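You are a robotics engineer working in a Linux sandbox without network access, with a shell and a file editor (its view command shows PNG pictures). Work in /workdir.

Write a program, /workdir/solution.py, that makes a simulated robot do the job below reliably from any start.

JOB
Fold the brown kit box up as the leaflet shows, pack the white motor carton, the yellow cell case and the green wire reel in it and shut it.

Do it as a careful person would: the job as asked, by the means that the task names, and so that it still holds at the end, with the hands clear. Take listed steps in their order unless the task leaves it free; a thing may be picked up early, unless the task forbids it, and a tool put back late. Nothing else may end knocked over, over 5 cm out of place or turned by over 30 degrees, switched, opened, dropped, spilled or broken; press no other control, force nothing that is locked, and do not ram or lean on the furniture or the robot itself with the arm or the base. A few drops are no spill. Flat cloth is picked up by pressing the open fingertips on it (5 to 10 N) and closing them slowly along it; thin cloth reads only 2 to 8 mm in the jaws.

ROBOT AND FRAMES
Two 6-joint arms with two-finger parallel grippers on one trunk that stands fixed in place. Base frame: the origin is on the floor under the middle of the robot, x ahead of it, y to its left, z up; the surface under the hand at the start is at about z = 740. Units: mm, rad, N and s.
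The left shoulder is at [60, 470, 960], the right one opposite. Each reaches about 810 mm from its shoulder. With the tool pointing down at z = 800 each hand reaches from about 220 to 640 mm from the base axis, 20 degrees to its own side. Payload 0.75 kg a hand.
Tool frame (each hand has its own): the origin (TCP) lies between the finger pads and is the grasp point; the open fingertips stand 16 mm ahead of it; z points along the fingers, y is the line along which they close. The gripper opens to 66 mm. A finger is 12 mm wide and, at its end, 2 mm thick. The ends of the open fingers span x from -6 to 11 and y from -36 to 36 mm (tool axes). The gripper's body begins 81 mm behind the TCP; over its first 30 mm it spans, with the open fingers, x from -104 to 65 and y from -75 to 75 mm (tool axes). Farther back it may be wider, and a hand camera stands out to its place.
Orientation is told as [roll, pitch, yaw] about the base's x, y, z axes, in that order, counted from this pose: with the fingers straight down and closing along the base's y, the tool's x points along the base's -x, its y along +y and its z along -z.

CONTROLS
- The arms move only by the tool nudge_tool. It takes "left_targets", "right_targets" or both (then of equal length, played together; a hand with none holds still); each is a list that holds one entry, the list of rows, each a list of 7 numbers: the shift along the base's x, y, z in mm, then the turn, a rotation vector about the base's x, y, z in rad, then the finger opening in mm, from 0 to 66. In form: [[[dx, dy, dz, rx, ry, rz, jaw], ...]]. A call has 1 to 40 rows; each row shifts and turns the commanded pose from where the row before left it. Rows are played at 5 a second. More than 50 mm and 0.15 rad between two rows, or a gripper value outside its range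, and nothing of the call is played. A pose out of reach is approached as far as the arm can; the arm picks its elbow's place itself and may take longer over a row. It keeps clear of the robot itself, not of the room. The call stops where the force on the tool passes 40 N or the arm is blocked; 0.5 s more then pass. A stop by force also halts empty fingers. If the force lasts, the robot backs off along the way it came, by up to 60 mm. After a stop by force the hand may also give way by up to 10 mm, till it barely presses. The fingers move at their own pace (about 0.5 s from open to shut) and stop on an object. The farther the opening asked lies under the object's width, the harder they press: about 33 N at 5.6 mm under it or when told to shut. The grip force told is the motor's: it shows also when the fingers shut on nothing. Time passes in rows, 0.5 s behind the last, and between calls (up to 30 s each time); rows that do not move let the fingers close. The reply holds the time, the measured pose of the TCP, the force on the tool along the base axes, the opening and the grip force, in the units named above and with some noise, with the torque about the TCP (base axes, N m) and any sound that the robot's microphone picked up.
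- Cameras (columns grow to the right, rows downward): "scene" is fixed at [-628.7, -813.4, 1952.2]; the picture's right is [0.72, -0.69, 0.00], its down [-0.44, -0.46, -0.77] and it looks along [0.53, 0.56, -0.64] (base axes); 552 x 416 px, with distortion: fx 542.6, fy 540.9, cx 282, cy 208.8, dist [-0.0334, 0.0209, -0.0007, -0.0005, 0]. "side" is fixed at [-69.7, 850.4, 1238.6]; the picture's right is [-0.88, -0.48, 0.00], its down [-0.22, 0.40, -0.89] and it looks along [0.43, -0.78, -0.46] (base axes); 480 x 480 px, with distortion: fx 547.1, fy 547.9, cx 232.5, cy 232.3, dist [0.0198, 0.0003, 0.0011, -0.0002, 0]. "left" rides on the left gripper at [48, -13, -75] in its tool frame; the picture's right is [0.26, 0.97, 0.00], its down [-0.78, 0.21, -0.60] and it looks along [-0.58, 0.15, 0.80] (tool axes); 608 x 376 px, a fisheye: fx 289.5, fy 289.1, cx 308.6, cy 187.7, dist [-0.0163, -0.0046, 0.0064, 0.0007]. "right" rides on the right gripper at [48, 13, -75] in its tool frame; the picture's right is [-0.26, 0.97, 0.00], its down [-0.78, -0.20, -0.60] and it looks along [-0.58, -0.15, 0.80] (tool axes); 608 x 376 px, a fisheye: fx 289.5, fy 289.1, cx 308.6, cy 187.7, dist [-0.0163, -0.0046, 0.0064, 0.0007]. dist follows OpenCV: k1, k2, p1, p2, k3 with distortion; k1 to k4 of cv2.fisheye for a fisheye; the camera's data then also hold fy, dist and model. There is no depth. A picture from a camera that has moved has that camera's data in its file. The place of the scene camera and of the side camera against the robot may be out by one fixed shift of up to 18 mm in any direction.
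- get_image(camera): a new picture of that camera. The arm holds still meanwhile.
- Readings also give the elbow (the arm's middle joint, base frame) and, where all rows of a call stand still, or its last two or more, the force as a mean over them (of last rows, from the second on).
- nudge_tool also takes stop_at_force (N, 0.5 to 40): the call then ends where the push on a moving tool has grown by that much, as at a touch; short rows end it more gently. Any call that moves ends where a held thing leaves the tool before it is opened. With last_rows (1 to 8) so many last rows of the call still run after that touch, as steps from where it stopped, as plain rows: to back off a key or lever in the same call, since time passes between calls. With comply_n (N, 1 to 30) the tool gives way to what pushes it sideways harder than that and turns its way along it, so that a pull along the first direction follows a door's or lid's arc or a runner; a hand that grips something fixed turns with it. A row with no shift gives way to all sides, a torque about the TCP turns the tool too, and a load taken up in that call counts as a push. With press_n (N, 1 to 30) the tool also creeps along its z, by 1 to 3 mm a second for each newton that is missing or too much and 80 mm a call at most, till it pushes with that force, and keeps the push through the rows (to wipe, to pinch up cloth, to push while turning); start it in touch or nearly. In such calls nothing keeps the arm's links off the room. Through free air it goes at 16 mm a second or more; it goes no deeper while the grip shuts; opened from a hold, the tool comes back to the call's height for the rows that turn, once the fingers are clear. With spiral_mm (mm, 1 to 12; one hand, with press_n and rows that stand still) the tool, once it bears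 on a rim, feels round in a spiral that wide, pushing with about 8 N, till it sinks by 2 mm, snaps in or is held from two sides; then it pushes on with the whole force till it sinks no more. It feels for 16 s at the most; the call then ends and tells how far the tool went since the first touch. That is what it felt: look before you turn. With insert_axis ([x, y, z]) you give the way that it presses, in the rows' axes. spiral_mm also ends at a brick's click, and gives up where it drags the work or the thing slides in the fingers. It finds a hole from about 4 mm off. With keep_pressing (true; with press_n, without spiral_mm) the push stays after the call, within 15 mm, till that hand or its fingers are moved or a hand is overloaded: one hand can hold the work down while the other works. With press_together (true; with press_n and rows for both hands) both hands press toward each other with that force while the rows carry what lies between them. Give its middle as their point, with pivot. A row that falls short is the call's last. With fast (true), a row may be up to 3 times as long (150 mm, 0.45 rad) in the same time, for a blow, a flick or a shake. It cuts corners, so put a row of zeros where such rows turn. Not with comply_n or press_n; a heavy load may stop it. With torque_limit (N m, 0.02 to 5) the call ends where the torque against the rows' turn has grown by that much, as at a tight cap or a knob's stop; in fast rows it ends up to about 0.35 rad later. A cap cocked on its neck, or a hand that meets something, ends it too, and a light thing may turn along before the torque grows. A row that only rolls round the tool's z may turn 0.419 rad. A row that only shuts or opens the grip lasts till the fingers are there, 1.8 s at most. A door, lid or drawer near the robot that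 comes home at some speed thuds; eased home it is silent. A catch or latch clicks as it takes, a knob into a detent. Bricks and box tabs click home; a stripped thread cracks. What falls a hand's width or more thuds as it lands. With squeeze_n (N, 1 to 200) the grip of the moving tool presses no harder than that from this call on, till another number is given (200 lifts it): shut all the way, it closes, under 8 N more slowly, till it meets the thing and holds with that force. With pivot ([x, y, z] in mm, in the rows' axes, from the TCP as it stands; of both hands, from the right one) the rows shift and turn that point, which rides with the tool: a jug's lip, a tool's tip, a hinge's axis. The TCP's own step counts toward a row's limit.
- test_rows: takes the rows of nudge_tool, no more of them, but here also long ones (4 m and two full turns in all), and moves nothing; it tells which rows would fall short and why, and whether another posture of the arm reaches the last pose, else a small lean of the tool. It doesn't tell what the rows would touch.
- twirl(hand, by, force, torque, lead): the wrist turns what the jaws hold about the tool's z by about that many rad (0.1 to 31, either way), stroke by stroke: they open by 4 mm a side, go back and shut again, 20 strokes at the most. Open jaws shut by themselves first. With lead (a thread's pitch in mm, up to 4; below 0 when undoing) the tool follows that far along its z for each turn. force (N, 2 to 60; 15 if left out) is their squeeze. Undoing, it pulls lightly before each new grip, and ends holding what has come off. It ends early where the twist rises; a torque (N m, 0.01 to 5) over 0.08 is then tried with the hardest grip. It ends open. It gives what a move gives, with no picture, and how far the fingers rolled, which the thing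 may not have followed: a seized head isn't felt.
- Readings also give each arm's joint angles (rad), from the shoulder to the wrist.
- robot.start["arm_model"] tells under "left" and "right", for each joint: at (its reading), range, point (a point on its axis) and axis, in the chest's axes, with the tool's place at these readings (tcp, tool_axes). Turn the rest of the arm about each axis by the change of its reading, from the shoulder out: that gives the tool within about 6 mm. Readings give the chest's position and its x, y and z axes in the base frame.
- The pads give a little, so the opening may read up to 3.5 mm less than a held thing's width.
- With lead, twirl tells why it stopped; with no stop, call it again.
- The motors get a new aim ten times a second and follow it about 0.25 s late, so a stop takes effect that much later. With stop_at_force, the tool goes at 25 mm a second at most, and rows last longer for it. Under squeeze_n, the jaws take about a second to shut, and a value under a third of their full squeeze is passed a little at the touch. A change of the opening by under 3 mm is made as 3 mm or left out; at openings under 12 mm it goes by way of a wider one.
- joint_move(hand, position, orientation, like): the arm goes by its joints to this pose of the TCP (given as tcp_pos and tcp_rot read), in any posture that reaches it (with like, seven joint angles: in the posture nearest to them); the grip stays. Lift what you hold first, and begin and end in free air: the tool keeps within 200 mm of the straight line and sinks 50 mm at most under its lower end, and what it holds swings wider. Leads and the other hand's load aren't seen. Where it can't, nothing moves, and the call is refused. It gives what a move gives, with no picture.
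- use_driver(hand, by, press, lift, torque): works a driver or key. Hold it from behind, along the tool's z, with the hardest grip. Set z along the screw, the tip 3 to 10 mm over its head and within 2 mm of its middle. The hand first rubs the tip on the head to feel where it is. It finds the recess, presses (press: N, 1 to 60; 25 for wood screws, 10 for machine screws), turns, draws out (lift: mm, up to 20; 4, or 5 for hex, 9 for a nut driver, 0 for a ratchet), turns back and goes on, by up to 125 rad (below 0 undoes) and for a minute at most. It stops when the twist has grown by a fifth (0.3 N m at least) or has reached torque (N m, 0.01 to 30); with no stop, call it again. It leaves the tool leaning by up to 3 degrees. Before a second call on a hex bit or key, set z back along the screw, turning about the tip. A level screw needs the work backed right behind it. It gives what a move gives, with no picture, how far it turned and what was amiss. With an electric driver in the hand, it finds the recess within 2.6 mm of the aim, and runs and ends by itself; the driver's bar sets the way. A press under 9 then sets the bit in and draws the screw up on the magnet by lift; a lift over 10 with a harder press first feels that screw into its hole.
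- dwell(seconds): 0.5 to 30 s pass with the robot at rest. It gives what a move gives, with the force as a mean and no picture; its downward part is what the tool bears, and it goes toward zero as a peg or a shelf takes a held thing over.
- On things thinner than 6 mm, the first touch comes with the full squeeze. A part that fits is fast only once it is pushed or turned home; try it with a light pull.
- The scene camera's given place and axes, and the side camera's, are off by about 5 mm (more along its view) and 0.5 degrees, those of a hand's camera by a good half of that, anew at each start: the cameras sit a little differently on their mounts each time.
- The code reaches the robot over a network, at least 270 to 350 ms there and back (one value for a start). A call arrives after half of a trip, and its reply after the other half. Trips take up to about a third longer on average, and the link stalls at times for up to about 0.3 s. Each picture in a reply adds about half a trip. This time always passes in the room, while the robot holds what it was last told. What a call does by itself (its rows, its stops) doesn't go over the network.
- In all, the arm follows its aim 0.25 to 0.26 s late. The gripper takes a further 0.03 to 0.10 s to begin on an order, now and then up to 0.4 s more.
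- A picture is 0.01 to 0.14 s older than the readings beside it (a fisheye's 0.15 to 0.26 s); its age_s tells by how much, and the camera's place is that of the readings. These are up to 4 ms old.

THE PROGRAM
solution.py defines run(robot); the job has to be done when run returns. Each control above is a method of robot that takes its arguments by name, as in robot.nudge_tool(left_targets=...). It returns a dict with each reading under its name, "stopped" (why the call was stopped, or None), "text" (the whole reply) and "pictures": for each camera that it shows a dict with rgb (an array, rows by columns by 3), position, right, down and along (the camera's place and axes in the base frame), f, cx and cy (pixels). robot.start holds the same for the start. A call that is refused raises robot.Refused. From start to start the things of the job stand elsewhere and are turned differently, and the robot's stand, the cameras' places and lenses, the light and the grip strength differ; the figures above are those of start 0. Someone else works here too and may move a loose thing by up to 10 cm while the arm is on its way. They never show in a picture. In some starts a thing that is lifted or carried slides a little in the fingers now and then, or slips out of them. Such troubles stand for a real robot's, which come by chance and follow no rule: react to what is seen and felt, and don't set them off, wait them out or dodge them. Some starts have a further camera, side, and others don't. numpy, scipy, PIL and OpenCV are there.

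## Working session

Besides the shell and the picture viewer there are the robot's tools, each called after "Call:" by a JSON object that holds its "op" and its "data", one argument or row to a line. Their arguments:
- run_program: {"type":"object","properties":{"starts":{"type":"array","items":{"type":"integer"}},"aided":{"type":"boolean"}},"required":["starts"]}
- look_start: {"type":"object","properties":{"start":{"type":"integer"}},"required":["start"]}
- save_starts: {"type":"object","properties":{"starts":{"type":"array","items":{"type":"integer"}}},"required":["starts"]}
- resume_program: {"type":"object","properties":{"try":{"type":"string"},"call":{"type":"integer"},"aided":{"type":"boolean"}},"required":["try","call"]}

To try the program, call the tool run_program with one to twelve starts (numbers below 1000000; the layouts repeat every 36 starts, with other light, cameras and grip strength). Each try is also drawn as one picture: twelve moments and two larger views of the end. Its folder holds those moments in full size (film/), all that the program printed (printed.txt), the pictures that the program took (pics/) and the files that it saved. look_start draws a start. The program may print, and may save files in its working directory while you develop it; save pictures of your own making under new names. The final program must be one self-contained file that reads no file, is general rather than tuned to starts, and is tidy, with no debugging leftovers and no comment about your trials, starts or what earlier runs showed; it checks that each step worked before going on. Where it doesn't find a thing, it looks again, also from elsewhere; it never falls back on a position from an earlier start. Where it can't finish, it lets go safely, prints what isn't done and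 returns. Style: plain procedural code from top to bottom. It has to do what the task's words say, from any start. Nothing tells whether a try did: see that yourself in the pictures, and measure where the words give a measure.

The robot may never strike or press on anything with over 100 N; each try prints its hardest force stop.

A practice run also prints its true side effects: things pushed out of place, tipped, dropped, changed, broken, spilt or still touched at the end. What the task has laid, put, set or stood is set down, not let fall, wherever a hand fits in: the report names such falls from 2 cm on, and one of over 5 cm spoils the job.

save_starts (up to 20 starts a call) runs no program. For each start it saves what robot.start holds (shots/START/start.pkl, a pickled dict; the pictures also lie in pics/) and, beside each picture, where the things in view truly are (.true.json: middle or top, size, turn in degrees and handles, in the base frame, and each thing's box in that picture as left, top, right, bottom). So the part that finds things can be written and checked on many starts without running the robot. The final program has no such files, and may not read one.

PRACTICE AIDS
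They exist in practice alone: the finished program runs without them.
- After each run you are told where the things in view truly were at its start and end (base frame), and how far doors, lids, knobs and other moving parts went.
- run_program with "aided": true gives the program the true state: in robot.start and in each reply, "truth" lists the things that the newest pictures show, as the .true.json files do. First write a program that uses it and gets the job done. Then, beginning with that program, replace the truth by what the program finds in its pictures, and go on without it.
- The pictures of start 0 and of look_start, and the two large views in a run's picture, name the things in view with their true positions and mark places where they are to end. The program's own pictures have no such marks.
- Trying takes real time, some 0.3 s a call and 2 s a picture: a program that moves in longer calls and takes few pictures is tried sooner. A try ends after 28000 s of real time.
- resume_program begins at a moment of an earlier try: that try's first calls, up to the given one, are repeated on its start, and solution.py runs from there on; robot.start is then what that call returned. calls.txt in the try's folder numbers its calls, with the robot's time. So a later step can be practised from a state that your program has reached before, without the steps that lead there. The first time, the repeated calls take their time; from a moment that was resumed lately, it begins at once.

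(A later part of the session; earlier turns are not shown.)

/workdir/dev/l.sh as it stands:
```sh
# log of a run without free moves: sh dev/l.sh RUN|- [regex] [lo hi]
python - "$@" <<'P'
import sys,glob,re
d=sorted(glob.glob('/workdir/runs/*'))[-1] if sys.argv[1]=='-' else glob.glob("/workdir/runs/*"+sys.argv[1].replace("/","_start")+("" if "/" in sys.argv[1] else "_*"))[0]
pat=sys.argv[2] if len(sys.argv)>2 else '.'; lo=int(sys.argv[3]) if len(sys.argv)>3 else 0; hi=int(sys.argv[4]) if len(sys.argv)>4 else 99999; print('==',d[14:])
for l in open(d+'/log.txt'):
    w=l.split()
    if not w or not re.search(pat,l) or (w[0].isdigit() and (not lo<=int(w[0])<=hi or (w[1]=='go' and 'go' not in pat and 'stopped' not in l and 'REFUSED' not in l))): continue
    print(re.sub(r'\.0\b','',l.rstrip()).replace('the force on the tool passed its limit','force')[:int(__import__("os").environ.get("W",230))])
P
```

```bash
cd /workdir; cat runs/113_start6/printed.txt | head -40; W=200 sh dev/l.sh 113/6 "LOOK|TRUE|stopped|HEARD|REFUSED" 560 1000 | head -70
```

```text
pressing the tabs home: stopped in row 3 (right hand): the force on the tool passed its limit at 40 N (the readings are from after the stop); the commanded pose is now the measured one
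pressing the tabs home: stopped in row 3 (right hand): the force on the tool passed its limit at 40 N (the readings are from after the stop); the commanded pose is now the measured one
sliding the box into place: the left hand cannot reach the place
sliding the box into place: the left hand cannot reach the place
sliding the box into place: the left hand cannot reach the place
sliding the box into place: the left hand cannot reach the place
sliding the box into place: the left hand cannot reach the place
sliding the box into place: the left hand cannot reach the place
shutting the lid: sliding the box into place did not work
sliding the box into place: the left hand cannot reach the place
sliding the box into place: the left hand cannot reach the place
sliding the box into place: the left hand cannot reach the place
sliding the box into place: the left hand cannot reach the place
sliding the box into place: the left hand cannot reach the place
sliding the box into place: the left hand cannot reach the place
shutting the lid: sliding the box into place did not work
sliding the box into place: the left hand cannot reach the place
sliding the box into place: the left hand cannot reach the place
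sliding the box into place: the left hand cannot reach the place
sliding the box into place: the left hand cannot reach the place
sliding the box into place: the left hand cannot reach the place
sliding the box into place: the left hand cannot reach the place
shutting the lid: sliding the box into place did not work
sliding the box into place: the left hand cannot reach the place
sliding the box into place: the left hand cannot reach the place
sliding the box into place: the left hand cannot reach the place
sliding the box into place: the left hand cannot reach the place
sliding the box into place: the left hand cannot reach the place
sliding the box into place: the left hand cannot reach the place
shutting the lid: sliding the box into place did not work
sliding the box into place: the left hand cannot reach the place
sliding the box into place: the left hand cannot reach the place
sliding the box into place: the left hand cannot reach the place
sliding the box into place: the left hand cannot reach the place
sliding the box into place: the left hand cannot reach the place
sliding the box into place: the left hand cannot reach the place
shutting the lid: sliding the box into place did not work
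Not done: shutting the lid did not work.
== 113_start6
562 LOOK () [457.4 9.2 90.3] err [-4.9 4.2 0.5] front=92/89? top=89/86 inner=101/92? back=38/39? lid=18/16 flap=98/99 side+=93/90 fear+=90/90 bear+=90/88 wing+=75/76 side-=93/91 fear-=89/90 bear-=88/8
581 LOOK () [457.4 9.2 90.3] err [-5 4.1 0.4] front=92/89? top=89/86 inner=101/92? back=38/37? lid=18/16 flap=98/99 side+=93/90 fear+=90/90 bear+=90/88 wing+=75/76 side-=93/91 fear-=89/90 bear-=88/88 
603 LOOK () [457.4 9.2 90.3] err [-5.1 3.5 0.2] front=92/89? top=89/86 inner=101/94? back=38/37? lid=18/16 flap=98/99 side+=93/90 fear+=90/90 bear+=90/88 wing+=75/76 side-=93/91 fear-=89/90 bear-=88/8
625 LOOK () [457.4 9.4 90.3] err [-5.2 3.9 0.4] front=92/89? top=89/86 inner=101/94? back=38/37? lid=18/16 flap=98/99 side+=93/90 fear+=90/90 bear+=90/88 wing+=75/76 side-=93/91 fear-=89/90 bear-=88/8
650 LOOK ('back',) [462.9 9.5 90.4] err [-1.6 3.5 0.7] front=92/89? top=89/86? inner=101/94? back=89/90 lid=66/64 flap=98/99 side+=93/90 fear+=90/90 bear+=90/90 wing+=90/88 side-=93/91 fear-=89/90 bea
664 LOOK ('back',) [473.3 4.4 91.1] err [-5.2 3.9 0.4] front=92/89? top=89/86? inner=101/94? back=51/46 lid=37/41 flap=98/99 side+=93/90 fear+=90/90 bear+=90/88 wing+=73/77 side-=93/91 fear-=89/90 bea
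684 LOOK ('back',) [568.5 17.6 94.6] err [-14.7 3.9 1.4] front=92/89? top=89/86 inner=101/94? back=82/50 lid=96/43 flap=98/99 side+=93/89 fear+=90/90 bear+=90/88 wing+=70/76 side-=93/89 fear-=89/90? b
704 LOOK ('back',) [568.1 17.6 94.6] err [-9.9 4.1 0.6] front=92/89? top=89/86 inner=101/94? back=77/50 lid=101/43 flap=98/99 side+=93/89 fear+=90/90 bear+=90/88 wing+=71/76 side-=93/89 fear-=89/90? b
708 LOOK () [568.1 17.6 94.6] err [-10.7 3.9 0.2] front=92/89? top=89/86 inner=101/94? back=77/50 lid=101/43 flap=98/99 side+=93/89 fear+=90/90 bear+=90/88 wing+=71/76 side-=93/89 fear-=89/90? bear-=8
712 LOOK () [568.1 17.6 94.6] err [-10.7 3.8 0.1] front=92/89? top=89/86 inner=101/94? back=77/50 lid=101/43 flap=98/99 side+=93/89 fear+=90/90 bear+=90/88 wing+=71/76 side-=93/89 fear-=89/90? bear-=8
716 LOOK () [568.1 17.6 94.6] err [-11.4 3.5 -0.1] front=92/89? top=89/86 inner=101/94? back=77/50 lid=101/43 flap=98/99 side+=93/89 fear+=90/90 bear+=90/88 wing+=71/76 side-=93/89 fear-=89/90? bear-=
720 LOOK () [568.1 17.6 94.6] err [-11.3 3.6 -0] front=92/89? top=89/86 inner=101/94? back=77/50 lid=101/43 flap=98/99 side+=93/89 fear+=90/90 bear+=90/88 wing+=71/76 side-=93/89 fear-=89/90? bear-=88
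724 LOOK () [568.1 17.6 94.6] err [-9.5 3.8 0.8] front=92/89? top=89/86 inner=101/94? back=77/50 lid=101/43 flap=98/99 side+=93/89 fear+=90/90 bear+=90/88 wing+=71/76 side-=93/89 fear-=89/90? bear-=88
728 LOOK () [568.1 17.6 94.6] err [-9.9 3.7 0.8] front=92/89? top=89/86 inner=101/94? back=77/50 lid=101/43 flap=98/99 side+=93/89 fear+=90/90 bear+=90/88 wing+=71/76 side-=93/89 fear-=89/90? bear-=88
736 LOOK ('back',) [568.1 17.6 94.6] err [-1.8 4.8 0.5] front=92/89? top=89/86 inner=101/94? back=50/50 lid=42/43 flap=98/99 side+=93/89 fear+=90/90 bear+=90/88 wing+=76/76 side-=93/89 fear-=89/90? be
740 LOOK () [568.1 17.6 94.6] err [-0.9 5.1 0.6] front=92/89? top=89/86 inner=101/94? back=50/50 lid=42/43 flap=98/99 side+=93/89 fear+=90/90 bear+=90/88 wing+=76/76 side-=93/89 fear-=89/90? bear-=88/
744 LOOK () [568.1 17.6 94.6] err [-0.9 5.1 0.6] front=92/89? top=89/86 inner=101/94? back=50/50 lid=42/43 flap=98/99 side+=93/89 fear+=90/90 bear+=90/88 wing+=76/76 side-=93/89 fear-=89/90? bear-=88/
748 LOOK () [568.1 17.6 94.6] err [-1 5.2 0.6] front=92/89? top=89/86 inner=101/94? back=50/50 lid=42/43 flap=98/99 side+=93/89 fear+=90/90 bear+=90/88 wing+=76/76 side-=93/89 fear-=89/90? bear-=88/88
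752 LOOK () [568.1 17.6 94.6] err [-0.9 5.2 0.6] front=92/89? top=89/86 inner=101/94? back=50/50 lid=42/43 flap=98/99 side+=93/89 fear+=90/90 bear+=90/88 wing+=76/76 side-=93/89 fear-=89/90? bear-=88/
756 LOOK () [568.1 17.6 94.6] err [-0.8 5.1 0.6] front=92/89? top=89/86 inner=101/94? back=50/50 lid=42/43 flap=98/99 side+=93/89 fear+=90/90 bear+=90/88 wing+=76/76 side-=93/89 fear-=89/90? bear-=88/
760 LOOK () [568.1 17.6 94.6] err [-0.8 5.3 0.7] front=92/89? top=89/86 inner=101/94? back=50/50 lid=42/43 flap=98/99 side+=93/89 fear+=90/90 bear+=90/88 wing+=76/76 side-=93/89 fear-=89/90? bear-=88/
768 LOOK ('back',) [568.1 17.6 94.6] err [-1.3 5.1 0.5] front=92/89? top=89/86 inner=101/94? back=49/50 lid=43/43 flap=98/99 side+=93/89 fear+=90/90 bear+=90/88 wing+=78/76 side-=93/89 fear-=89/90? be
772 LOOK () [568.1 17.6 94.6] err [-0.4 5.6 0.6] front=92/89? top=89/86 inner=101/94? back=49/50 lid=43/43 flap=98/99 side+=93/89 fear+=90/90 bear+=90/88 wing+=78/76 side-=93/89 fear-=89/90? bear-=88/
776 LOOK () [568.1 17.6 94.6] err [-0.3 5.4 0.6] front=92/89? top=89/86 inner=101/94? back=49/50 lid=43/43 flap=98/99 side+=93/89 fear+=90/90 bear+=90/88 wing+=78/76 side-=93/89 fear-=89/90? bear-=88/
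780 LOOK () [568.1 17.6 94.6] err [-0.6 5.2 0.7] front=92/89? top=89/86 inner=101/94? back=49/50 lid=43/43 flap=98/99 side+=93/89 fear+=90/90 bear+=90/88 wing+=78/76 side-=93/89 fear-=89/90? bear-=88/
784 LOOK () [568.1 17.6 94.6] err [-0.6 5.2 0.7] front=92/89? top=89/86 inner=101/94? back=49/50 lid=43/43 flap=98/99 side+=93/89 fear+=90/90 bear+=90/88 wing+=78/76 side-=93/89 fear-=89/90? bear-=88/
788 LOOK () [568.1 17.6 94.6] err [-0.7 5.3 0.7] front=92/89? top=89/86 inner=101/94? back=49/50 lid=43/43 flap=98/99 side+=93/89 fear+=90/90 bear+=90/88 wing+=78/76 side-=93/89 fear-=89/90? bear-=88/
792 LOOK () [568.1 17.6 94.6] err [-0.8 5.2 0.7] front=92/89? top=89/86 inner=101/94? back=49/50 lid=43/43 flap=98/99 side+=93/89 fear+=90/90 bear+=90/88 wing+=78/76 side-=93/89 fear-=89/90? bear-=88/
800 LOOK ('back',) [568.1 17.6 94.6] err [-0.9 5.1 0.6] front=92/89? top=89/86 inner=101/94? back=49/50 lid=43/43 flap=98/99 side+=93/89 fear+=90/90 bear+=90/88 wing+=78/76 side-=93/89 fear-=89/90? be
804 LOOK () [568.1 17.6 94.6] err [-0 5.5 0.7] front=92/89? top=89/86 inner=101/94? back=49/50 lid=43/43 flap=98/99 side+=93/89 fear+=90/90 bear+=90/88 wing+=78/76 side-=93/89 fear-=89/90? bear-=88/88
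808 LOOK () [568.1 17.6 94.6] err [-0.2 5.4 0.6] front=92/89? top=89/86 inner=101/94? back=49/50 lid=43/43 flap=98/99 side+=93/89 fear+=90/90 bear+=90/88 wing+=78/76 side-=93/89 fear-=89/90? bear-=88/
812 LOOK () [568.1 17.6 94.6] err [-0.3 5.5 0.7] front=92/89? top=89/86 inner=101/94? back=49/50 lid=43/43 flap=98/99 side+=93/89 fear+=90/90 bear+=90/88 wing+=78/76 side-=93/89 fear-=89/90? bear-=88/
816 LOOK () [568.1 17.6 94.6] err [-0.2 5.6 0.7] front=92/89? top=89/86 inner=101/94? back=49/50 lid=43/43 flap=98/99 side+=93/89 fear+=90/90 bear+=90/88 wing+=78/76 side-=93/89 fear-=89/90? bear-=88/
820 LOOK () [568.1 17.6 94.6] err [-0.3 5.4 0.7] front=92/89? top=89/86 inner=101/94? back=49/50 lid=43/43 flap=98/99 side+=93/89 fear+=90/90 bear+=90/88 wing+=78/76 side-=93/89 fear-=89/90? bear-=88/
824 LOOK () [568.1 17.6 94.6] err [-0.1 5.4 0.8] front=92/89? top=89/86 inner=101/94? back=49/50 lid=43/43 flap=98/99 side+=93/89 fear+=90/90 bear+=90/88 wing+=78/76 side-=93/89 fear-=89/90? bear-=88/
832 LOOK ('back',) [568.1 17.6 94.6] err [-0.8 4.9 0.5] front=92/89? top=89/86 inner=101/94? back=48/50 lid=44/43 flap=98/99 side+=93/89 fear+=90/90 bear+=90/88 wing+=78/76 side-=93/89 fear-=89/90? be
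836 LOOK () [568.1 17.6 94.6] err [-0.1 5.6 0.7] front=92/89? top=89/86 inner=101/94? back=48/50 lid=44/43 flap=98/99 side+=93/89 fear+=90/90 bear+=90/88 wing+=78/76 side-=93/89 fear-=89/90? bear-=88/
840 LOOK () [568.1 17.6 94.6] err [-0.1 5.3 0.6] front=92/89? top=89/86 inner=101/94? back=48/50 lid=44/43 flap=98/99 side+=93/89 fear+=90/90 bear+=90/88 wing+=78/76 side-=93/89 fear-=89/90? bear-=88/
844 LOOK () [568.1 17.6 94.6] err [0 5.5 0.7] front=92/89? top=89/86 inner=101/94? back=48/50 lid=44/43 flap=98/99 side+=93/89 fear+=90/90 bear+=90/88 wing+=78/76 side-=93/89 fear-=89/90? bear-=88/88 
848 LOOK () [568.1 17.6 94.6] err [0.1 5.4 0.7] front=92/89? top=89/86 inner=101/94? back=48/50 lid=44/43 flap=98/99 side+=93/89 fear+=90/90 bear+=90/88 wing+=78/76 side-=93/89 fear-=89/90? bear-=88/8
852 LOOK () [568.1 17.6 94.6] err [-0.1 5.8 0.7] front=92/89? top=89/86 inner=101/94? back=48/50 lid=44/43 flap=98/99 side+=93/89 fear+=90/90 bear+=90/88 wing+=78/76 side-=93/89 fear-=89/90? bear-=88/
856 LOOK () [568.1 17.6 94.6] err [0.1 5.6 0.6] front=92/89? top=89/86 inner=101/94? back=48/50 lid=44/43 flap=98/99 side+=93/89 fear+=90/90 bear+=90/88 wing+=78/76 side-=93/89 fear-=89/90? bear-=88/8
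864 LOOK ('back',) [568.1 17.6 94.6] err [-1.5 5.2 0.6] front=92/89? top=89/86 inner=101/94? back=49/50 lid=43/43 flap=98/99 side+=93/89 fear+=90/90 bear+=90/88 wing+=78/76 side-=93/89 fear-=89/90? be
```

```bash
cd /workdir; W=260 sh dev/l.sh 113/6 "." 625 690 | grep -v LOOK | head -50; cat src/p5_look.py
```

```text
== 113_start6
test says every row is in reach
    left [-7.8 -0.6 1.8 -1.6 29.2 -53.4] [2.5 0.5 -4.1] [3.7 -3.2 -11.3]
    right [4.8 -5.4 5.9 18 -15.4 -52.7] [3.8 1 -3.1] [1.6 0 0.4]
    left [-7.9 -0.5 1.6 -1.6 29.2 -53.4] [2.5 0.5 -4.1] [3.7 -3.2 -11.3]
    right [4.6 -5 5.6 18 -15.4 -52.9] [3.8 1 -3.1] [1.6 -0.2 0.4]
628 ITEM wire reel [399.6 12.3 32] 1.95 true [402 10 -101 757 0]
628 ITEM motor carton [470.3 45.8 1] 1.97 true [473 43 0 758 0]
628 ITEM cell case [469.8 -20.7 0] 2.20 true [473 -23 0 754 0]
636 lower_lid:1321 l [82.8 46.5 114.9] d[1.3 -0.2 0.2] r[-0.1 -0.1 0] F[4 5 2] g60 | r [-81.9 48.2 113.7] d[-0.5 1.6 -1] r[-0.2 0 0.3] F[-4 7 3] g59.7
638 lower_lid:1324 l [57.8 47.2 115] d[0.4 0.6 0.4] r[0.1 -0.3 0.2] F[8 4 4] g60.4 | r [-58.4 49.2 113.2] d[-1 2.6 -1.4] r[-0 0.1 0.2] F[-9 6 2] g60
640 lower_lid:1325 l [56.6 20.6 86.7] d[-0.8 -0.6 1.8] r[-0.1 0.1 0.2] F[6 6 2] g60.4 | r [-56.2 23.1 87] d[1.2 1.9 2.1] r[-0 -0.6 -0.1] F[-9 10 2] g60
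642 lower_lid:1327 l [105.7 -6.3 118.8] d[-0.5 -0.1 0.8] r[-0.2 0.4 -0.1] F[-5 -10 -4] g60 | r [-105.1 -6.2 121.2] d[1.2 -0.1 3.2] r[-0.5 -0.5 -0.1] F[5 -11 -3] g59.7
654 tuck_flap:1341 l [35.5 -52.1 73.5] d[-6.5 1.9 18.1] r[3 1.8 2.5] F[3 2 22] g66
656 tuck_flap:1346 l [42.3 -54.3 127] d[0.3 -0.3 1.6] r[-0.1 0.1 0.5] F[-1 0 -4] g66
670 lower_lid:1321 l [81.6 47.9 114.1] d[0.1 1.3 -0.5] r[-0.5 -0.1 -0.5] F[3 6 3] g60 | r [-81.6 48.8 114.6] d[-0.1 2.2 -0] r[-0.1 0.2 0.3] F[-4 8 3] g59.7
672 lower_lid:1324 l [57.6 46.3 115.6] d[0.1 -0.4 0.9] r[-0.4 0.3 -0] F[8 5 4] g60.4 | r [-58.4 47.4 113.7] d[-1 0.8 -0.9] r[-0.1 0.4 0.1] F[-8 6 2] g60.4
674 lower_lid:1325 l [54.2 15 112.7] d[-3.2 -6.2 27.8] r[-3.8 2.3 -2.3] F[19 13 19] g61.9 | r [-57.2 17.9 104.6] d[0.2 -3.2 19.7] r[-2.9 -1.3 2.3] F[-18 15 16] g62.7
676 lower_lid:1327 l [105.5 -6.6 118.4] d[-0.8 -0.5 0.5] r[-0.4 0.6 -0.1] F[-5 -10 -3] g61.2 | r [-105 -6.2 120.4] d[1.3 -0 2.4] r[-0.5 -0.4 0.1] F[7 -12 -3] g59.7
688 press_shut:1357 l [43.8 -57.5 35.9] d[3.8 4.5 -17.1] r[0.4 -1.5 -0.8] F[-1 -1 4] g0
690 press_shut:1360 l [40.5 -62 80] d[0.5 -0 0] r[-0.1 -0 0.2] F[-2 -3 -5] g0
wall 880 t 1473.7

# ---------------------------------------------------------------- looking

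def both_pictures(spots, toward, tilt, distance):
    travel({hand: watching(hand, spots[hand], toward * SIDE[hand], tilt, distance) for hand in SIDE})
    return [take_picture(hand) for hand in SIDE]


def survey():
    """Finds the flat blank on the table, roughly, looking again from elsewhere if need be."""
    views = []
    for x, y, tilt in ((370, 170, 0), (430, 120, 10), (360, 260, -6)):
        views += map(filtered, both_pictures({hand: (x, y * SIDE[hand]) for hand in SIDE}, 0, tilt, 390))
        for guess in blank_guesses(views):
            fits = [blank_in_view(view, guess) for view in views[-2:]]
            box, _, found, _ = max(fits, key=lambda fit: fit[2] / (fit[3] + 20))
            if any(fit[2] > 0.84 * fit[3] + 5 for fit in fits):
                BOX.clear()
                BOX.update(dict.fromkeys(list(PANELS)[1:], 0.0), x=box['x'], y=box['y'], yaw=box['yaw'])
                return views
    raise Trouble('the flat box was not found')


def fingertip_pixels(view, calibration):
    """Where the outer corners of the open fingertips show, if the camera sits on its mount as the calibration says."""
    place, axes = nominal_mount(view['hand'])
    on_mount = {**view, 'eye': place + calibration[6:9], 'axes': rotation(calibration[9:]) @ axes}
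    return project(on_mount, np.array([[7.3, 34.1, 16.1], [7.3, -34.1, 16.1]]))


def fingertips_seen(view):
    """The same corners in the part of the picture that has always been dark."""
    dark, usual = np.argwhere(ARM[view['hand']]['brightest'] < -0.9)[:, ::-1], fingertip_pixels(view, np.zeros(12))
    corners = []
    for corner, opposite in (usual, usual[::-1]):
        near = dark[np.linalg.norm(dark - corner, axis=1) < 45]
        out = near @ unit(unit(opposite - corner) - [0, 0.8])
        corners.append(near[out > out.max() - 1].mean(0))
    return np.array(corners)


def apparent_pose(view, calibration, place):
    """The pose in which a view, placed as it is, shows the blank, if this calibration and place are the true ones."""
    eye, axes = camera_pose(view['hand'], view['q'], calibration)
    error = view['axes'] @ axes.T
    middle = view['eye'] + error @ (np.r_[place[:2], TABLE + 1.5] - eye) - [0, 0, TABLE + 1.5]
    return np.r_[middle, Rotation.from_matrix(error @ turn('z', place[2])).as_euler('XYZ', degrees=True)]


def solve_calibration(views):
    """Fits both arms' joint offsets, their cameras' mounts and the blank's place; tells how well each view agrees."""
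    sightings = []
    for view in views:
        box, information, found, count = blank_in_view(filtered(view), BOX)
        if found > 0.82 * count + 5:
            spread = np.linalg.inv(information + np.eye(6) * 1e-4) * 2 + np.diag([0.5, 0.5, 0.5, 0.1, 0.1, 0.1]) ** 2
            pose = np.array([box[name] for name in ('x', 'y', 'z', 'roll', 'pitch', 'yaw')])
            sightings.append((view, pose, np.linalg.inv(np.linalg.cholesky(spread))))
    usual = np.tile([0.03] * 3 + [0.05] * 3 + [2.5] * 3 + [0.005] * 3, 2)
    fingers = {view['hand']: (view, fingertips_seen(view)) for view in views[:2]}

    def misfits(numbers):
        arms = dict(zip(SIDE, (numbers[:24] * usual).reshape(2, 12)))
        errors = [apparent_pose(view, arms[view['hand']], numbers[24:]) - pose for view, pose, _ in sightings]
        tips = [(fingertip_pixels(view, arms[hand]) - seen).ravel() / 0.2 for hand, (view, seen) in fingers.items()]
        return np.concatenate([numbers[:24], *tips] + [weigh @ np.r_[error[:5], wrapped(error[5])]
                                                       for error, (_, _, weigh) in zip(errors, sightings)])

    result = least_squares(misfits, np.r_[np.zeros(24), BOX['x'], BOX['y'], BOX['yaw']], loss='soft_l1', f_scale=2)
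    BOX.update(zip(('x', 'y', 'yaw'), result.x[24:]))
    for hand, calibration in zip(SIDE, (result.x[:24] * usual).reshape(2, 12)):
        ARM[hand]['calibration'] = calibration
    for view in views:
        view['eye'], view['axes'] = camera_pose(view['hand'], view['q'], ARM[view['hand']]['calibration'])
    return [(view['hand'], np.sqrt(np.mean(error ** 2)))
            for (view, _, _), error in zip(sightings, result.fun[32:].reshape(-1, 6))]


def calibrate():
    """Looks at the flat blank in many postures to learn where the fingertips truly are. Returns the views."""
    postures = ((0, -22, 0, 250), (-45, 0, 0, 300), (-90, 32, 0, 270), (-100, 0, 0, 220), (-90, 25, -90, 250),
                (0, 15, 0, 210), (-90, 25, 90, 250), (50, -15, 0, 260), (100, 0, 0, 230), (70, 25, 0, 260))
    for _ in range(3):
        views = survey()
        if abs(wrapped(BOX['yaw'])) < 90:
            take_over(-LINK['mirror'])
            views = survey()
        ends = {'left': world([0, -20, 0]), 'right': world([0, 190, 0])}
        for hand, s in SIDE.items():
            travel({OTHER[hand]: watching(OTHER[hand], (420, -400 * s), 0, 10, 330)})
            views.append(take_picture(OTHER[hand]))
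            spot = np.clip(ends[hand][0], 370, 470), s * np.clip(s * ends[hand][1], 40, 220)
            for toward, tilt, roll, distance in postures:
                pose = watching(hand, spot, toward * s, tilt, distance, roll * s)
                if comfortable(hand, *pose[:2]) and pose[0][0] > 285:
                    travel({hand: pose})
                    views.append(take_picture(hand))
        solve_calibration(views)
        agreeing = [hand for hand, misfit in solve_calibration(views) if misfit < 2.5]
        if min(agreeing.count(hand) for hand in SIDE) >= 6:
            LINK['seen'] = dict(BOX)
            return views
    raise Trouble('the cameras could not be calibrated on the flat box')


def post(hand, toward=90):
    """Where a hand waits, out of the other's way and with the box in view."""
    return watching(hand, (410, 10 + 140 * SIDE[hand]), -toward * SIDE[hand], 18, 400)


def poses_between(start, goal, step=6):
    """The box's places along a slide to the goal."""
    shift = {'x': goal['x'] - start['x'], 'y': goal['y'] - start['y'], 'yaw': wrapped(goal['yaw'] - start['yaw'])}
    count = int((np.hypot(shift['x'], shift['y']) + 2 * abs(shift['yaw'])) / step) + 1
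    return [{key: start[key] + k * shift[key] for key in shift} for k in np.linspace(0, 1, count + 1)[1:]]


def match_score(views, box, name):
    """How well the edges of a panel and of those that hang on it show.

    Flat edges count less, as shadows look like them; so does a closed front wall, which the bare ears resemble.
    """
    family, score = [name], 0
    for other, panel in PANELS.items():
        family += [other] * (panel[0] in family)
    own = np.isin(MARK_PANEL, [list(PANELS).index(member) for member in family])
    for view in views:
        search = edge_search(view, box, 1.5)
        matches = search['match'].max(1).clip(0, 1.4 - 0.4 * search['flat']) - 0.55
        score += matches @ (own[search['keep']] * np.minimum(search['facing'] / 0.25, 1) ** 2)
    return score * (0.4 if name == 'front' and box[name] > 80 else 1)


def likely_folds(views, box, name):
    """How a crease may stand; the front wall's three creases go together, as do back wall, lid and wings."""
    if name == 'front':
        names = 'front', 'top', 'inner'
        keys = [(0, 0, 0), (0, 1, 15), (15, 15, 40), (44, 52, 58), (52, 38, 78), (90, 86, 94)]
    elif name == 'back':
        names = 'back', 'lid', 'wing+', 'wing-'
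        keys = [(*key, *wings) for key in ((0, 0), (18, 8), (37, 17), (45, 28), (48, 40), (65, 42))
                for wings in ((box['wing+'], box['wing-']), (25, 25))] + [(90, lid, 88, 88) for lid in (56, 71, 80, 90)]
    else:
        return [{**box, name: angle} for angle in np.arange(-48.0 if 'ear' in name else 0.0, 97, 3)]
    return [fit_box(views, {**box, **dict(zip(names, key))}, dict.fromkeys(names, 4), (10, 6, 3))[0] for key in keys]


def locate(views):
    """The box where it should be, else on its way there, else anywhere near; and the share of its edges that show."""
    steps = sorted(np.mgrid[-100:101:50, -100:101:50, -22:23:22].reshape(3, -1).T, key=np.linalg.norm)
    around = [{key: BOX[key] + change for key, change in zip(('x', 'y', 'yaw'), step)} for step in steps]
    best = BOX, 0
    for place in around[:1] + poses_between(BOX, LINK['seen'], 30) + around[1:]:
        box, _, found, count = fit_box(views, {**BOX, **place}, {'x': 20, 'y': 20, 'yaw': 6}, (24, 12, 6, 3))
        best = max(best, (box, found / (count + 10)), key=lambda fit: fit[1])
        if best[1] > 0.83:
            break
    return best


def look(*changed):
    """Sees the box from both sides and updates its place and its creases; the named creases may stand anyhow."""
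    for headings in ((45, 90) if changed else (90,), (20, 60, 90)):
        views = []
        for toward in headings:
            travel({hand: post(hand, toward) for hand in SIDE})
            views += [filtered(take_picture(hand)) for hand in SIDE]
        box = locate(views)[0]
        for name in changed:
            box = max(likely_folds(views, box, name), key=lambda guess: match_score(views, guess, name))
        creases = [name for name in list(PANELS)[1:] if abs(box[name] - BOX[name]) > 0 or name in changed]
        spread = {'x': 10, 'y': 10, 'yaw': 3, **{name: 2 for name in creases if abs(box[name]) > 20}}
        box, _, found, count = fit_box(views, box, spread, (6, 3))
        if found > 0.75 * count:
            LINK['seen'] = dict(box)
            BOX.update(box)
            return
    raise Trouble('the box is not to be seen')


def glance(hand):
    """Corrects the box's place from where this hand stands."""
    box, _, found, count = fit_box([filtered(take_picture(hand))], BOX, {'x': 6, 'y': 6, 'yaw': 1}, (16, 8, 4, 3))
    if found < 0.7 * count:
        raise Trouble('the box is not where it was')
    BOX.update(box)
```

```bash
cd /workdir; ls runs/113_start6/pics | awk -F_ '$1>=640 && $1<=690' | grep png | tr '\n' ' '; ls runs/113_start6/film; sed -n '640,690p' runs/113_start6/calls.txt | cut -c1-150; cat dev/wrapper.py
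```

```text
654_left.png 655_right.png 658_left.png 661_right.png 676_left.png 677_right.png 680_left.png 00_0s.png
01_42s.png
02_93s.png
03_165s.png
04_236s.png
05_332s.png
06_510s.png
07_709s.png
08_938s.png
09_1098s.png
10_1285s.png
11_1475s.png
640 1174.0 s nudge_tool
641 1174.4 s test_rows
642 1179.2 s nudge_tool
643 1179.6 s test_rows
644 1182.8 s nudge_tool
645 1183.2 s get_image
646 1183.7 s get_image
647 1184.3 s test_rows
648 1187.3 s nudge_tool
649 1187.7 s get_image
650 1188.2 s get_image
651 1196.5 s test_rows
652 1199.6 s nudge_tool
653 1200.0 s test_rows
654 1206.4 s nudge_tool
655 1206.8 s test_rows
656 1208.8 s nudge_tool
657 1209.2 s test_rows
658 1212.4 s nudge_tool
659 1212.8 s get_image
660 1213.3 s get_image
661 1213.9 s test_rows
662 1216.9 s nudge_tool
663 1217.3 s get_image
664 1217.8 s get_image
665 1220.0 s test_rows
666 1224.7 s nudge_tool
667 1225.0 s test_rows
668 1229.5 s nudge_tool
669 1229.9 s test_rows
670 1234.7 s nudge_tool
671 1235.1 s test_rows
672 1237.5 s nudge_tool
673 1237.9 s test_rows
674 1241.1 s nudge_tool
675 1241.5 s test_rows
676 1246.4 s nudge_tool
677 1246.7 s test_rows
678 1250.0 s nudge_tool
679 1250.3 s get_image
680 1250.9 s get_image
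681 1251.4 s test_rows
682 1254.5 s nudge_tool
683 1254.8 s get_image
684 1255.4 s get_image
685 1263.2 s test_rows
686 1267.6 s nudge_tool
687 1268.0 s test_rows
688 1270.6 s nudge_tool
689 1271.0 s test_rows
690 1272.6 s nudge_tool
import sys; sys.path.insert(0,'/workdir/dev')
import harness
def run(robot): harness.go(robot,'')
```

```bash
cd /workdir; for r in 113_start0 113_start1 113_start3 113_start7 113_start8 113_start9 113_start10 113_start11 113_start12 113_start6; do echo $r; grep -E "tuck_flap:1341|lower_lid:1325" runs/$r/log.txt | sed 's/\.0\b//g' | cut -c1-170; grep -E "LOOK \('back'" runs/$r/log.txt | sed -n 2,4p | grep -oE "^[0-9]+|err \[[^]]*\]|back=[^ ]*|lid=[^ ]*|flap=[^ ]*| front=[^ ]*" | tr '\n' ' '; echo; done
```

```text
113_start0
602 lower_lid:1325 l [55.7 22.6 85.9] d[-1.7 1.4 1.1] r[0.1 0.4 -0.3] F[8 8 2] g60.1 | r [-56.2 21.3 87.4] d[1.2 0.1 2.5] r[-0.4 -0.7 -0.2] F[-8 7 2] g59.8  
616 tuck_flap:1341 l [41.8 -53.9 55.1] d[-0.2 0.1 -0.3] r[-0.4 -0.3 -0.2] F[2 6 8] g66  
612 err [9.7 6.9 0.6]  front=92/89? back=88/90 lid=71/68 flap=96/98 626 err [7.6 6.5 0.7]  front=92/89? back=90/90 lid=91/90 flap=96/98 646 err [6.1 7.0 0.6]  front=92/89? back=92/90 lid=91/92 flap=96/98 
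113_start1
696 lower_lid:1325 l [56 20.5 86.2] d[-1.4 -0.6 1.4] r[-0.2 0.2 0.3] F[7 6 2] g60.3 | r [-56.2 20.9 87.8] d[1.3 -0.3 3] r[-0.3 -0.5 0.1] F[-10 6 2] g59.8  
710 tuck_flap:1341 l [41.3 -55.1 55.1] d[-0.7 -1.1 -0.3] r[-1 -0.3 -0.7] F[0 8 8] g65.8  
706 err [-0.0 -6.6 -0.8]  front=92/89? back=90/90 lid=68/67 flap=96/97 720 err [-1.1 -6.5 -0.6]  front=92/89? back=91/90 lid=90/90 flap=96/97? 740 err [-2.1 -6.6 -0.7]  front=92/89? back=92/90 lid=89/92 flap=96/97? 
113_start3
626 lower_lid:1325 l [55.4 21.7 85.9] d[-2.1 0.5 1.1] r[-0.2 0.3 -0.1] F[7 7 2] g60.5 | r [-57.4 21.2 86.4] d[0.1 -0 1.5] r[-0.2 -0.3 0] F[-9 9 2] g60.1  
640 tuck_flap:1341 l [41.2 -53.1 53.4] d[-0.8 0.9 -2] r[-0.2 -0.3 -0.6] F[2 5 9] g65.7  
636 err [-6.1 -3.5 -0.1]  front=90/89? back=90/90 lid=70/68 flap=94/97 650 err [-6.9 -4.7 0.0]  front=90/89? back=90/90 lid=92/90 flap=94/97? 670 err [-8.3 -3.9 0.2]  front=90/89? back=91/90 lid=92/92 flap=94/97? 
113_start7
700 lower_lid:1325 l [56 19.9 86.4] d[-1.4 -1.2 1.5] r[-0.3 0.6 0.1] F[8 8 2] g60.1 | r [-56.4 21.3 88.2] d[1 0.1 3.4] r[-0.6 -0.5 -0.1] F[-8 6 2] g59.9  
714 tuck_flap:1341 l [36.8 -54.7 65.2] d[-5.2 -0.7 9.8] r[2.1 1.2 1.9] F[2 2 15] g66  
710 err [-2.7 -0.2 0.3]  front=91/89? back=90/90 lid=67/66 flap=96/98 724 err [-1.4 -0.1 0.1]  front=91/89? back=88/90 lid=88/84 flap=96/98 744 err [-5.1 -0.2 0.2]  front=91/89? back=92/90 lid=90/92 flap=96/98? 
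113_start8
713 lower_lid:1325 l [56.9 20.8 85.9] d[-0.6 -0.4 1] r[-0.2 0.3 0] F[8 7 2] g60.2 | r [-56.6 20.2 87] d[0.9 -0.9 2.2] r[-0.5 -0.1 0.2] F[-9 9 2] g60  
727 tuck_flap:1341 l [41.4 -55.6 55] d[-0.6 -1.6 -0.4] r[-0.7 -0.3 -0.5] F[1 6 7] g66  
723 err [0.2 0.5 0.1]  front=91/89? back=89/90 lid=68/66 flap=98/98 737 err [-1.1 0.7 0.2]  front=91/89? back=90/90 lid=90/90 flap=98/98? 757 err [-2.8 1.0 0.2]  front=91/89? back=91/90 lid=90/92 flap=98/98? 
113_start9
658 lower_lid:1325 l [57.3 20.6 85.1] d[-0.2 -0.6 0.2] r[0.2 0.2 0.3] F[8 8 2] g60.5 | r [-55.7 20.9 86.6] d[1.8 -0.3 1.7] r[-0.5 -0.5 0.1] F[-8 7 2] g60  
672 tuck_flap:1341 l [35.3 -53.6 74.2] d[-6.7 0.4 18.8] r[2.6 1.7 2.4] F[4 4 22] g66  
686 tuck_flap:1341 l [42.3 -53.7 53] d[0.3 0.3 -2.4] r[-0.4 -0.4 -0.3] F[1 3 7] g66  
668 err [-2.9 -3.2 0.3]  front=89/89? back=91/90 lid=64/63 flap=92/95 682 err [-3.2 -3.6 0.1]  front=89/89? back=90/90 lid=75/73 flap=92/96 696 err [-3.9 -3.7 -0.1]  front=89/89? back=91/90 lid=92/90 flap=92/96? 
113_start10
666 lower_lid:1325 l [55.2 20.9 85.6] d[-2.2 -0.2 0.7] r[-0 0.2 0.1] F[8 8 3] g60.5 | r [-56.1 20.8 86.5] d[1.4 -0.4 1.7] r[-0.2 -0.3 -0.2] F[-9 7 1] g59.8  
680 tuck_flap:1341 l [35.4 -51.7 71.3] d[-6.6 2.3 15.9] r[3.1 1.6 2.9] F[11 12 22] g66  
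676 err [-4.4 0.9 0.0]  front=91/89? back=90/90 lid=66/64 flap=96/99 690 err [-4.8 1.0 0.2]  front=91/89? back=89/90 lid=81/79 flap=96/99 710 err [-6.2 1.2 0.3]  front=91/89? back=91/90 lid=92/92 flap=96/99? 
113_start11
622 lower_lid:1325 l [56.1 19.6 85.1] d[-1.3 -1.6 0.2] r[-0.1 0.6 0.2] F[8 8 3] g60.2 | r [-57 20.5 87.1] d[0.4 -0.6 2.2] r[-0.2 -0.2 -0.2] F[-8 7 3] g60  
636 tuck_flap:1341 l [35.3 -53.8 73.3] d[-6.7 0.2 17.9] r[2.9 1.9 2.6] F[3 2 23] g66  
650 tuck_flap:1341 l [41 -53 55.1] d[-1 1 -0.3] r[-0.1 -0.2 -0.4] F[3 7 8] g65.9  
632 err [3.8 -2.8 0.3]  front=91/89? back=89/90 lid=69/67 flap=98/97 646 err [3.2 -2.4 0.5]  front=91/89? back=89/90 lid=78/75 flap=98/97 660 err [2.8 -2.9 0.4]  front=91/89? back=89/90 lid=92/89 flap=98/97? 
113_start12
620 lower_lid:1325 l [56.5 21.5 84.5] d[-0.9 0.3 -0.4] r[-0.1 0.3 -0] F[8 7 3] g60.3 | r [-55.5 22 86.6] d[2 0.8 1.8] r[-0.1 -0.4 0.1] F[-8 8 1] g60.1  
634 tuck_flap:1341 l [36.7 -52.9 71.2] d[-5.3 1.1 15.8] r[2.6 1.7 2.5] F[6 7 21] g66  
648 tuck_flap:1341 l [43.8 -55 53.8] d[1.8 -1 -1.6] r[-0.4 -0.3 -0.3] F[4 6 9] g65.8  
630 err [3.2 3.1 0.3]  front=92/89? back=90/90 lid=66/65 flap=96/96 644 err [3.1 3.2 0.2]  front=92/89? back=89/90 lid=80/78 flap=96/96 658 err [2.4 2.4 0.4]  front=92/89? back=89/90 lid=92/90 flap=96/96? 
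113_start6
640 lower_lid:1325 l [56.6 20.6 86.7] d[-0.8 -0.6 1.8] r[-0.1 0.1 0.2] F[6 6 2] g60.4 | r [-56.2 23.1 87] d[1.2 1.9 2.1] r[-0 -0.6 -0.1] F[-9 10 2] g60  
654 tuck_flap:1341 l [35.5 -52.1 73.5] d[-6.5 1.9 18.1] r[3 1.8 2.5] F[3 2 22] g66  
674 lower_lid:1325 l [54.2 15 112.7] d[-3.2 -6.2 27.8] r[-3.8 2.3 -2.3] F[19 13 19] g61.9 | r [-57.2 17.9 104.6] d[0.2 -3.2 19.7] r[-2.9 -1.3 2.3] F[-18 15 16] g62.7  
650 err [-1.6 3.5 0.7]  front=92/89? back=89/90 lid=66/64 flap=98/99 664 err [-5.2 3.9 0.4]  front=92/89? back=51/46 lid=37/41 flap=98/99 684 err [-14.7 3.9 1.4]  front=92/89? back=82/50 lid=96/43 flap=98/99 
```

```bash
cd /workdir; cat dev/harness.py; grep -n "ITEMS = " -A3 src/*.py; grep -n "^PANELS" -B3 -A26 src/p3_see.py
```

```text
"""dev wrapper round the final program: logging, truth, resume. MODE: 'truth' replaces what look() finds."""
import sys,pickle,glob,copy,time,traceback; sys.path.insert(0,'/workdir/dev')
import numpy as np, cv2, off, boxm
F=off.load(); H=dict(n=0,rec=[],true=None,items={},pics=0); T0=time.time()
NAMES={'wire reel':'green wire reel','motor carton':'white motor carton','cell case':'yellow cell case'}
OLD={n:n.replace('front ear','fear').replace('back ear','bear') for n in list(F.PANELS)[1:]}
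def log(*a):
    with open('log.txt','a') as f: print(*a,file=f)
def f1(v,n=1): return '['+' '.join(f'{a:.{n}f}' for a in v)+']'
def state(): return copy.deepcopy(dict(ARM={h:{k:v for k,v in a.items() if k!='brightest'} for h,a in F.ARM.items()},BOX=F.BOX,ITEM=F.ITEM,mirror=F.LINK['mirror'],true=H['true'],items=H['items'],off=H.get('off'),seen=F.LINK.get('seen')))
def true_box():
    b=H['true']; m=F.LINK['mirror']
    if not b: return None
    sw=lambda n:n if m>0 or n[-1] not in'+-' else n[:-1]+('-' if n[-1]=='+' else '+')
    return dict(x=b['x'],y=b['y']*m,yaw=np.degrees(b['yaw']) if m>0 else 180-np.degrees(b['yaw']),**{n:np.degrees(b.get(OLD[sw(n)],0)) for n in OLD})
def true_item(n):
    t=H['items'].get(n); m=F.LINK['mirror']; return t and np.array([t['centre'][0],t['centre'][1]*m,t['yaw']*m,t['centre'][2],t['tilt']])
def fresh(n): return OLD[n if F.LINK['mirror']>0 or n[-1] not in'+-' else n[:-1]+('-' if n[-1]=='+' else '+')] in H['fresh']
def take_truth(r):
    if 'truth' in r:
        T={t['name']:t for t in r['truth']}; H['true']=boxm.box_from_truth(T,H['true']); H['T']=T; H.setdefault('fresh',set()).update(k for k,v in boxm.TN.items() if 'brown kit box '+v in T)
        H['items'].update({n:T[m] for n,m in NAMES.items() if m in T})
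def where():
    f=[x for x in traceback.extract_stack() if x.filename.endswith('final.py') and x.name not in('call','follow','travel','lift','work','take_picture','both_pictures','<lambda>','<listcomp>','both')]
    return (f[-1].name+':'+str(f[-1].lineno)) if f else '-'
class Proxy:
    def __init__(s,robot): s.r=robot; s.start=robot.start; s.Refused=robot.Refused
    def nudge_tool(s,**kw):
        k=H.get('split'); keys=[a for a in kw if a.endswith('_targets')]; n=len(kw[keys[0]][0])
        if not k or any(x.name in('travel','pin','lift') for x in traceback.extract_stack()[-5:]): return s.one(**kw)
        text=''
        for i in range(0,n,k):
            r=s.one(**{**kw,**{a:[kw[a][0][i:i+k]] for a in keys}}); text+=r['text']; s.get_image(H.get('cam','scene')); t=true_box(); log('      row',min(i+k,n),f1([t['x'],t['y'],t['yaw']%360]),angles(t))
            if r['stopped']: break
        return {**r,'text':text}
    def one(s,**kw):
        try: r=s.r.nudge_tool(**kw)
        except s.Refused as e: H['n']+=1; log(H['n'],where(),'REFUSED',str(e)[:200]); raise
        H['n']+=1; F.LINK['reply']=r; out=[]; tb=true_box() if 0 else F.BOX; B=F.turn('z',tb.get('yaw',0))
        for h in F.SIDE:
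            if F.real(h)+'_targets' in kw:
                p,R=F.tip_pose(h,F.joints(h)); a,Ra=F.aim(h); f=np.array(r[F.real(h)+'_force'])*[1,F.LINK['mirror'],1]
                out.append(f"{h[0]} {f1(F.local(p) if F.BOX else p)} d{f1((p-a)@B)} r{f1(np.degrees(F.rotvec(R@Ra.T))@B)} F{f1(f@B,0)} g{F.gap(h)}")
        extra=[l for l in r['text'].split('\n') if l and not l.startswith(('t:','left_','right_','chest','left joints','right joints','stop'))]
        free=any(x.name=='travel' for x in traceback.extract_stack()[-6:])
        log(H['n'],('go ' if free else '')+where(),' | '.join(out),(r['stopped'] or '')[:90],extra or '')
        H['rec'].append(dict(kind='move',n=H['n'],free=free,at=where(),r={k:v for k,v in r.items() if k not in('pictures','truth')},hands=[h for h in F.SIDE if F.real(h)+'_targets' in kw],st=state())); return r
    def test_rows(s,**kw):
        r=s.r.test_rows(**kw); H['n']+=1
        if r.get('heard'): log(H['n'],'HEARD in test',r['heard'])
        if 'fall short' in r['text']: log(H['n'],where(),'TEST',r['text'][:300])
        elif not H.get('shown'): H['shown']=1; log('test says',r['text'][:300])
        return r
    def dwell(s,**kw): H['n']+=1; return s.r.dwell(**kw)
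    def get_image(s,camera):
        r=s.r.get_image(camera=camera); H['n']+=1; take_truth(r); p=dict(r['pictures'][camera]); p['rgb']=cv2.imencode('.png',p['rgb'])[1]
        H['rec'].append(dict(kind='pic',n=H['n'],cam=camera,at=where(),pic=p,st=state(),box=true_box(),items={n:true_item(n) for n in NAMES})); return r
def angles(b,t=None): return ' '.join(f"{OLD[n]}={b[n]:.0f}"+(f"/{t[n]:.0f}"+'?'*(not fresh(n)) if t else '') for n in OLD if abs(b[n])>3 or t and abs(t[n])>3)
def checkpoint():
    H['rec'].append(dict(kind='mark',n=H['n'],st=state(),bright={h:F.ARM[h]['brightest'] for h in F.SIDE} if not any(x['kind']=='mark' for x in H['rec']) else None,r={k:v for k,v in F.LINK['reply'].items() if k not in('pictures','truth')}))
def install(mode):
    look0,cal0,solve0,find0=F.look,F.calibrate,F.solve_calibration,F.find_item
    def look(*c):
        before=dict(F.BOX); seen=dict(F.LINK['seen']); H['fresh']=set(); v=look0(*c); t=true_box(); b=F.BOX
        H['rec'].append(dict(kind='look',n=H['n'],before=before,after=dict(b),changed=c,true=t,fresh=[n for n in OLD if fresh(n)],seen=seen))
        if t:
            log(H['n'],'LOOK',c,f1([t['x'],t['y'],t['yaw']%360]),'err',f1([b['x']-t['x'],b['y']-t['y'],F.wrapped(b['yaw']-t['yaw'])]),angles(b,t))
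            if 'truth' in mode:
                o=H.get('off',np.zeros(2)); e=np.array([b['x']-t['x'],b['y']-t['y']])-o; b.update({n:t[n] for n in OLD if fresh(n)})
                if np.abs(e).max()>5 or abs(F.wrapped(b['yaw']-t['yaw']))>2: log('   LOOK pose replaced'); b.update(x=t['x']+o[0],y=t['y']+o[1],yaw=t['yaw'])
                F.LINK['seen']=dict(b)
        else: log(H['n'],'LOOK',c,f1([b['x'],b['y'],b['yaw']%360]),angles(b))
        checkpoint(); return v
    def solve(views):
        r=solve0(views); t=true_box(); b=F.BOX
        log(H['n'],'CAL',len(views),' '.join(f'{h[0]}{m:.1f}' for h,m in r),'err',t and f1([b['x']-t['x'],b['y']-t['y'],F.wrapped(b['yaw']-t['yaw'])]))
        if t: H['off']=np.array([b['x']-t['x'],b['y']-t['y']])
        for h in F.SIDE: c=F.ARM[h]['calibration']; log('   ',h,f1(c[:6]*1000),f1(c[6:9]),f1(c[9:]*1000))
        return r
    def find(view,name,*a):
        p,s=find0(view,name,*a); t=true_item(name)
        if a: log(H['n'],'ITEM',name,f1(p),f'{s:.2f}','true',t is not None and f1(t))
        return p,s
    def glance(h):
        b0=dict(F.BOX)
        try: glance0(h)
        finally:
            t=true_box(); b=F.BOX; o=H.get('off',np.zeros(2))
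            log(H['n'],'GLANCE',h,'moved',f1([b[k]-b0[k] for k in('x','y','yaw')]),'err',t and f1([b['x']-t['x']-o[0],b['y']-t['y']-o[1],F.wrapped(b['yaw']-t['yaw'])]))
    glance0=F.glance; F.glance=glance
    F.look,F.solve_calibration,F.find_item=look,solve,find
def go(robot,mode='',run=None,then=None):
    """run: folder number to resume from (at the robot's current call); then: what to do instead of F.run"""
    install(mode); P=Proxy(robot); take_truth(robot.start)
    try:
        if robot.start['t']>0 and run:
            rec=pickle.load(open(glob.glob(f"/workdir/runs/{run[0]}_start{__import__(chr(111)+chr(115)).getcwd().split(chr(116))[-1]}/rec.pkl")[0],'rb')); marks=[x for x in rec if x['kind']=='mark']; x=[x for x in marks if x['n']==run[1]][-1]; st=x['st']
            F.LINK.update(robot=P,reply=x['r'],heard='',pressed=False,mirror=st['mirror']); F.ARM.update(st['ARM']); F.BOX.update(st['BOX']); F.ITEM.update(st['ITEM']); H.update(n=run[1],true=st['true'],items=st['items'],off=st['off']); F.LINK['seen']=st['seen']
            for h in F.SIDE: F.ARM[h]['brightest']=marks[0]['bright'][h]
            checkpoint(); then()
        elif then: F.LINK.update(robot=P,reply=robot.start,heard='',pressed=False); F.take_over(1); then()
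        else: F.run(P)
    except F.Trouble as e: log('TROUBLE',e); print('trouble',e)
    except Exception: log(traceback.format_exc()); raise
    finally: log('wall',round(time.time()-T0),'t',F.LINK['reply']['t']); pickle.dump(H['rec'],open('rec.pkl','wb'))
def T(tag,names=('front','top','inner','front ear+','front ear-'),cam='scene'):
    F.LINK['robot'].get_image(cam); t=true_box(); log('   T',tag,f1([t['x'],t['y'],t['yaw']%360]),' '.join(f'{t[n]:.0f}' for n in names))
def ex(code): F.__dict__.update(T=T,H=H,log=log,checkpoint=checkpoint,f1=f1,true_box=true_box); exec(compile(code,'final.py','exec'),F.__dict__)
src/p4_find.py:4:ITEMS = {'wire reel': (54, 54, 28), 'motor carton': (78, 36, 30), 'cell case': (74, 42, 22)}
src/p4_find.py-5-
src/p4_find.py-6-
src/p4_find.py-7-def likeness(view, name):
53-    return cells
54-
55-
56:PANELS = cut_blank()
57-MARK_PANEL, MARK_AT, MARK_OUT, MARK_KIND = edge_marks()
58-PANEL_MAP = panel_map()
59-
60-
61-def placed(box):
62-    """For each panel the rotation and the shift that take its flat middle plane to the base frame."""
63-    tilted = turn('x', box.get('roll', 0)) @ turn('y', box.get('pitch', 0))
64-    frames = {'base': (tilted @ turn('z', box['yaw']), np.array([box['x'], box['y'], TABLE + 1.5 + box.get('z', 0)]))}
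65-    for name, (parent, point, axis, _, _) in list(PANELS.items())[1:]:
66-        axes, origin = frames[parent]
67-        fold, point = rotation(np.r_[axis, 0] * np.radians(box.get(name, 0))), np.r_[point, 0]
68-        frames[name] = axes @ fold, origin + axes @ (point - fold @ point)
69-    return [np.array(column) for column in zip(*frames.values())]
70-
71-
72-def world(point):
73-    return turn('z', BOX['yaw']) @ np.asarray(point, float) + [BOX['x'], BOX['y'], TABLE]
74-
75-
76-def turned(axes):
77-    return turn('z', BOX['yaw']) @ axes
78-
79-
80-def local(point, box=BOX):
81-    return (point - np.array([box['x'], box['y'], TABLE])) @ turn('z', box['yaw'])
82-
```

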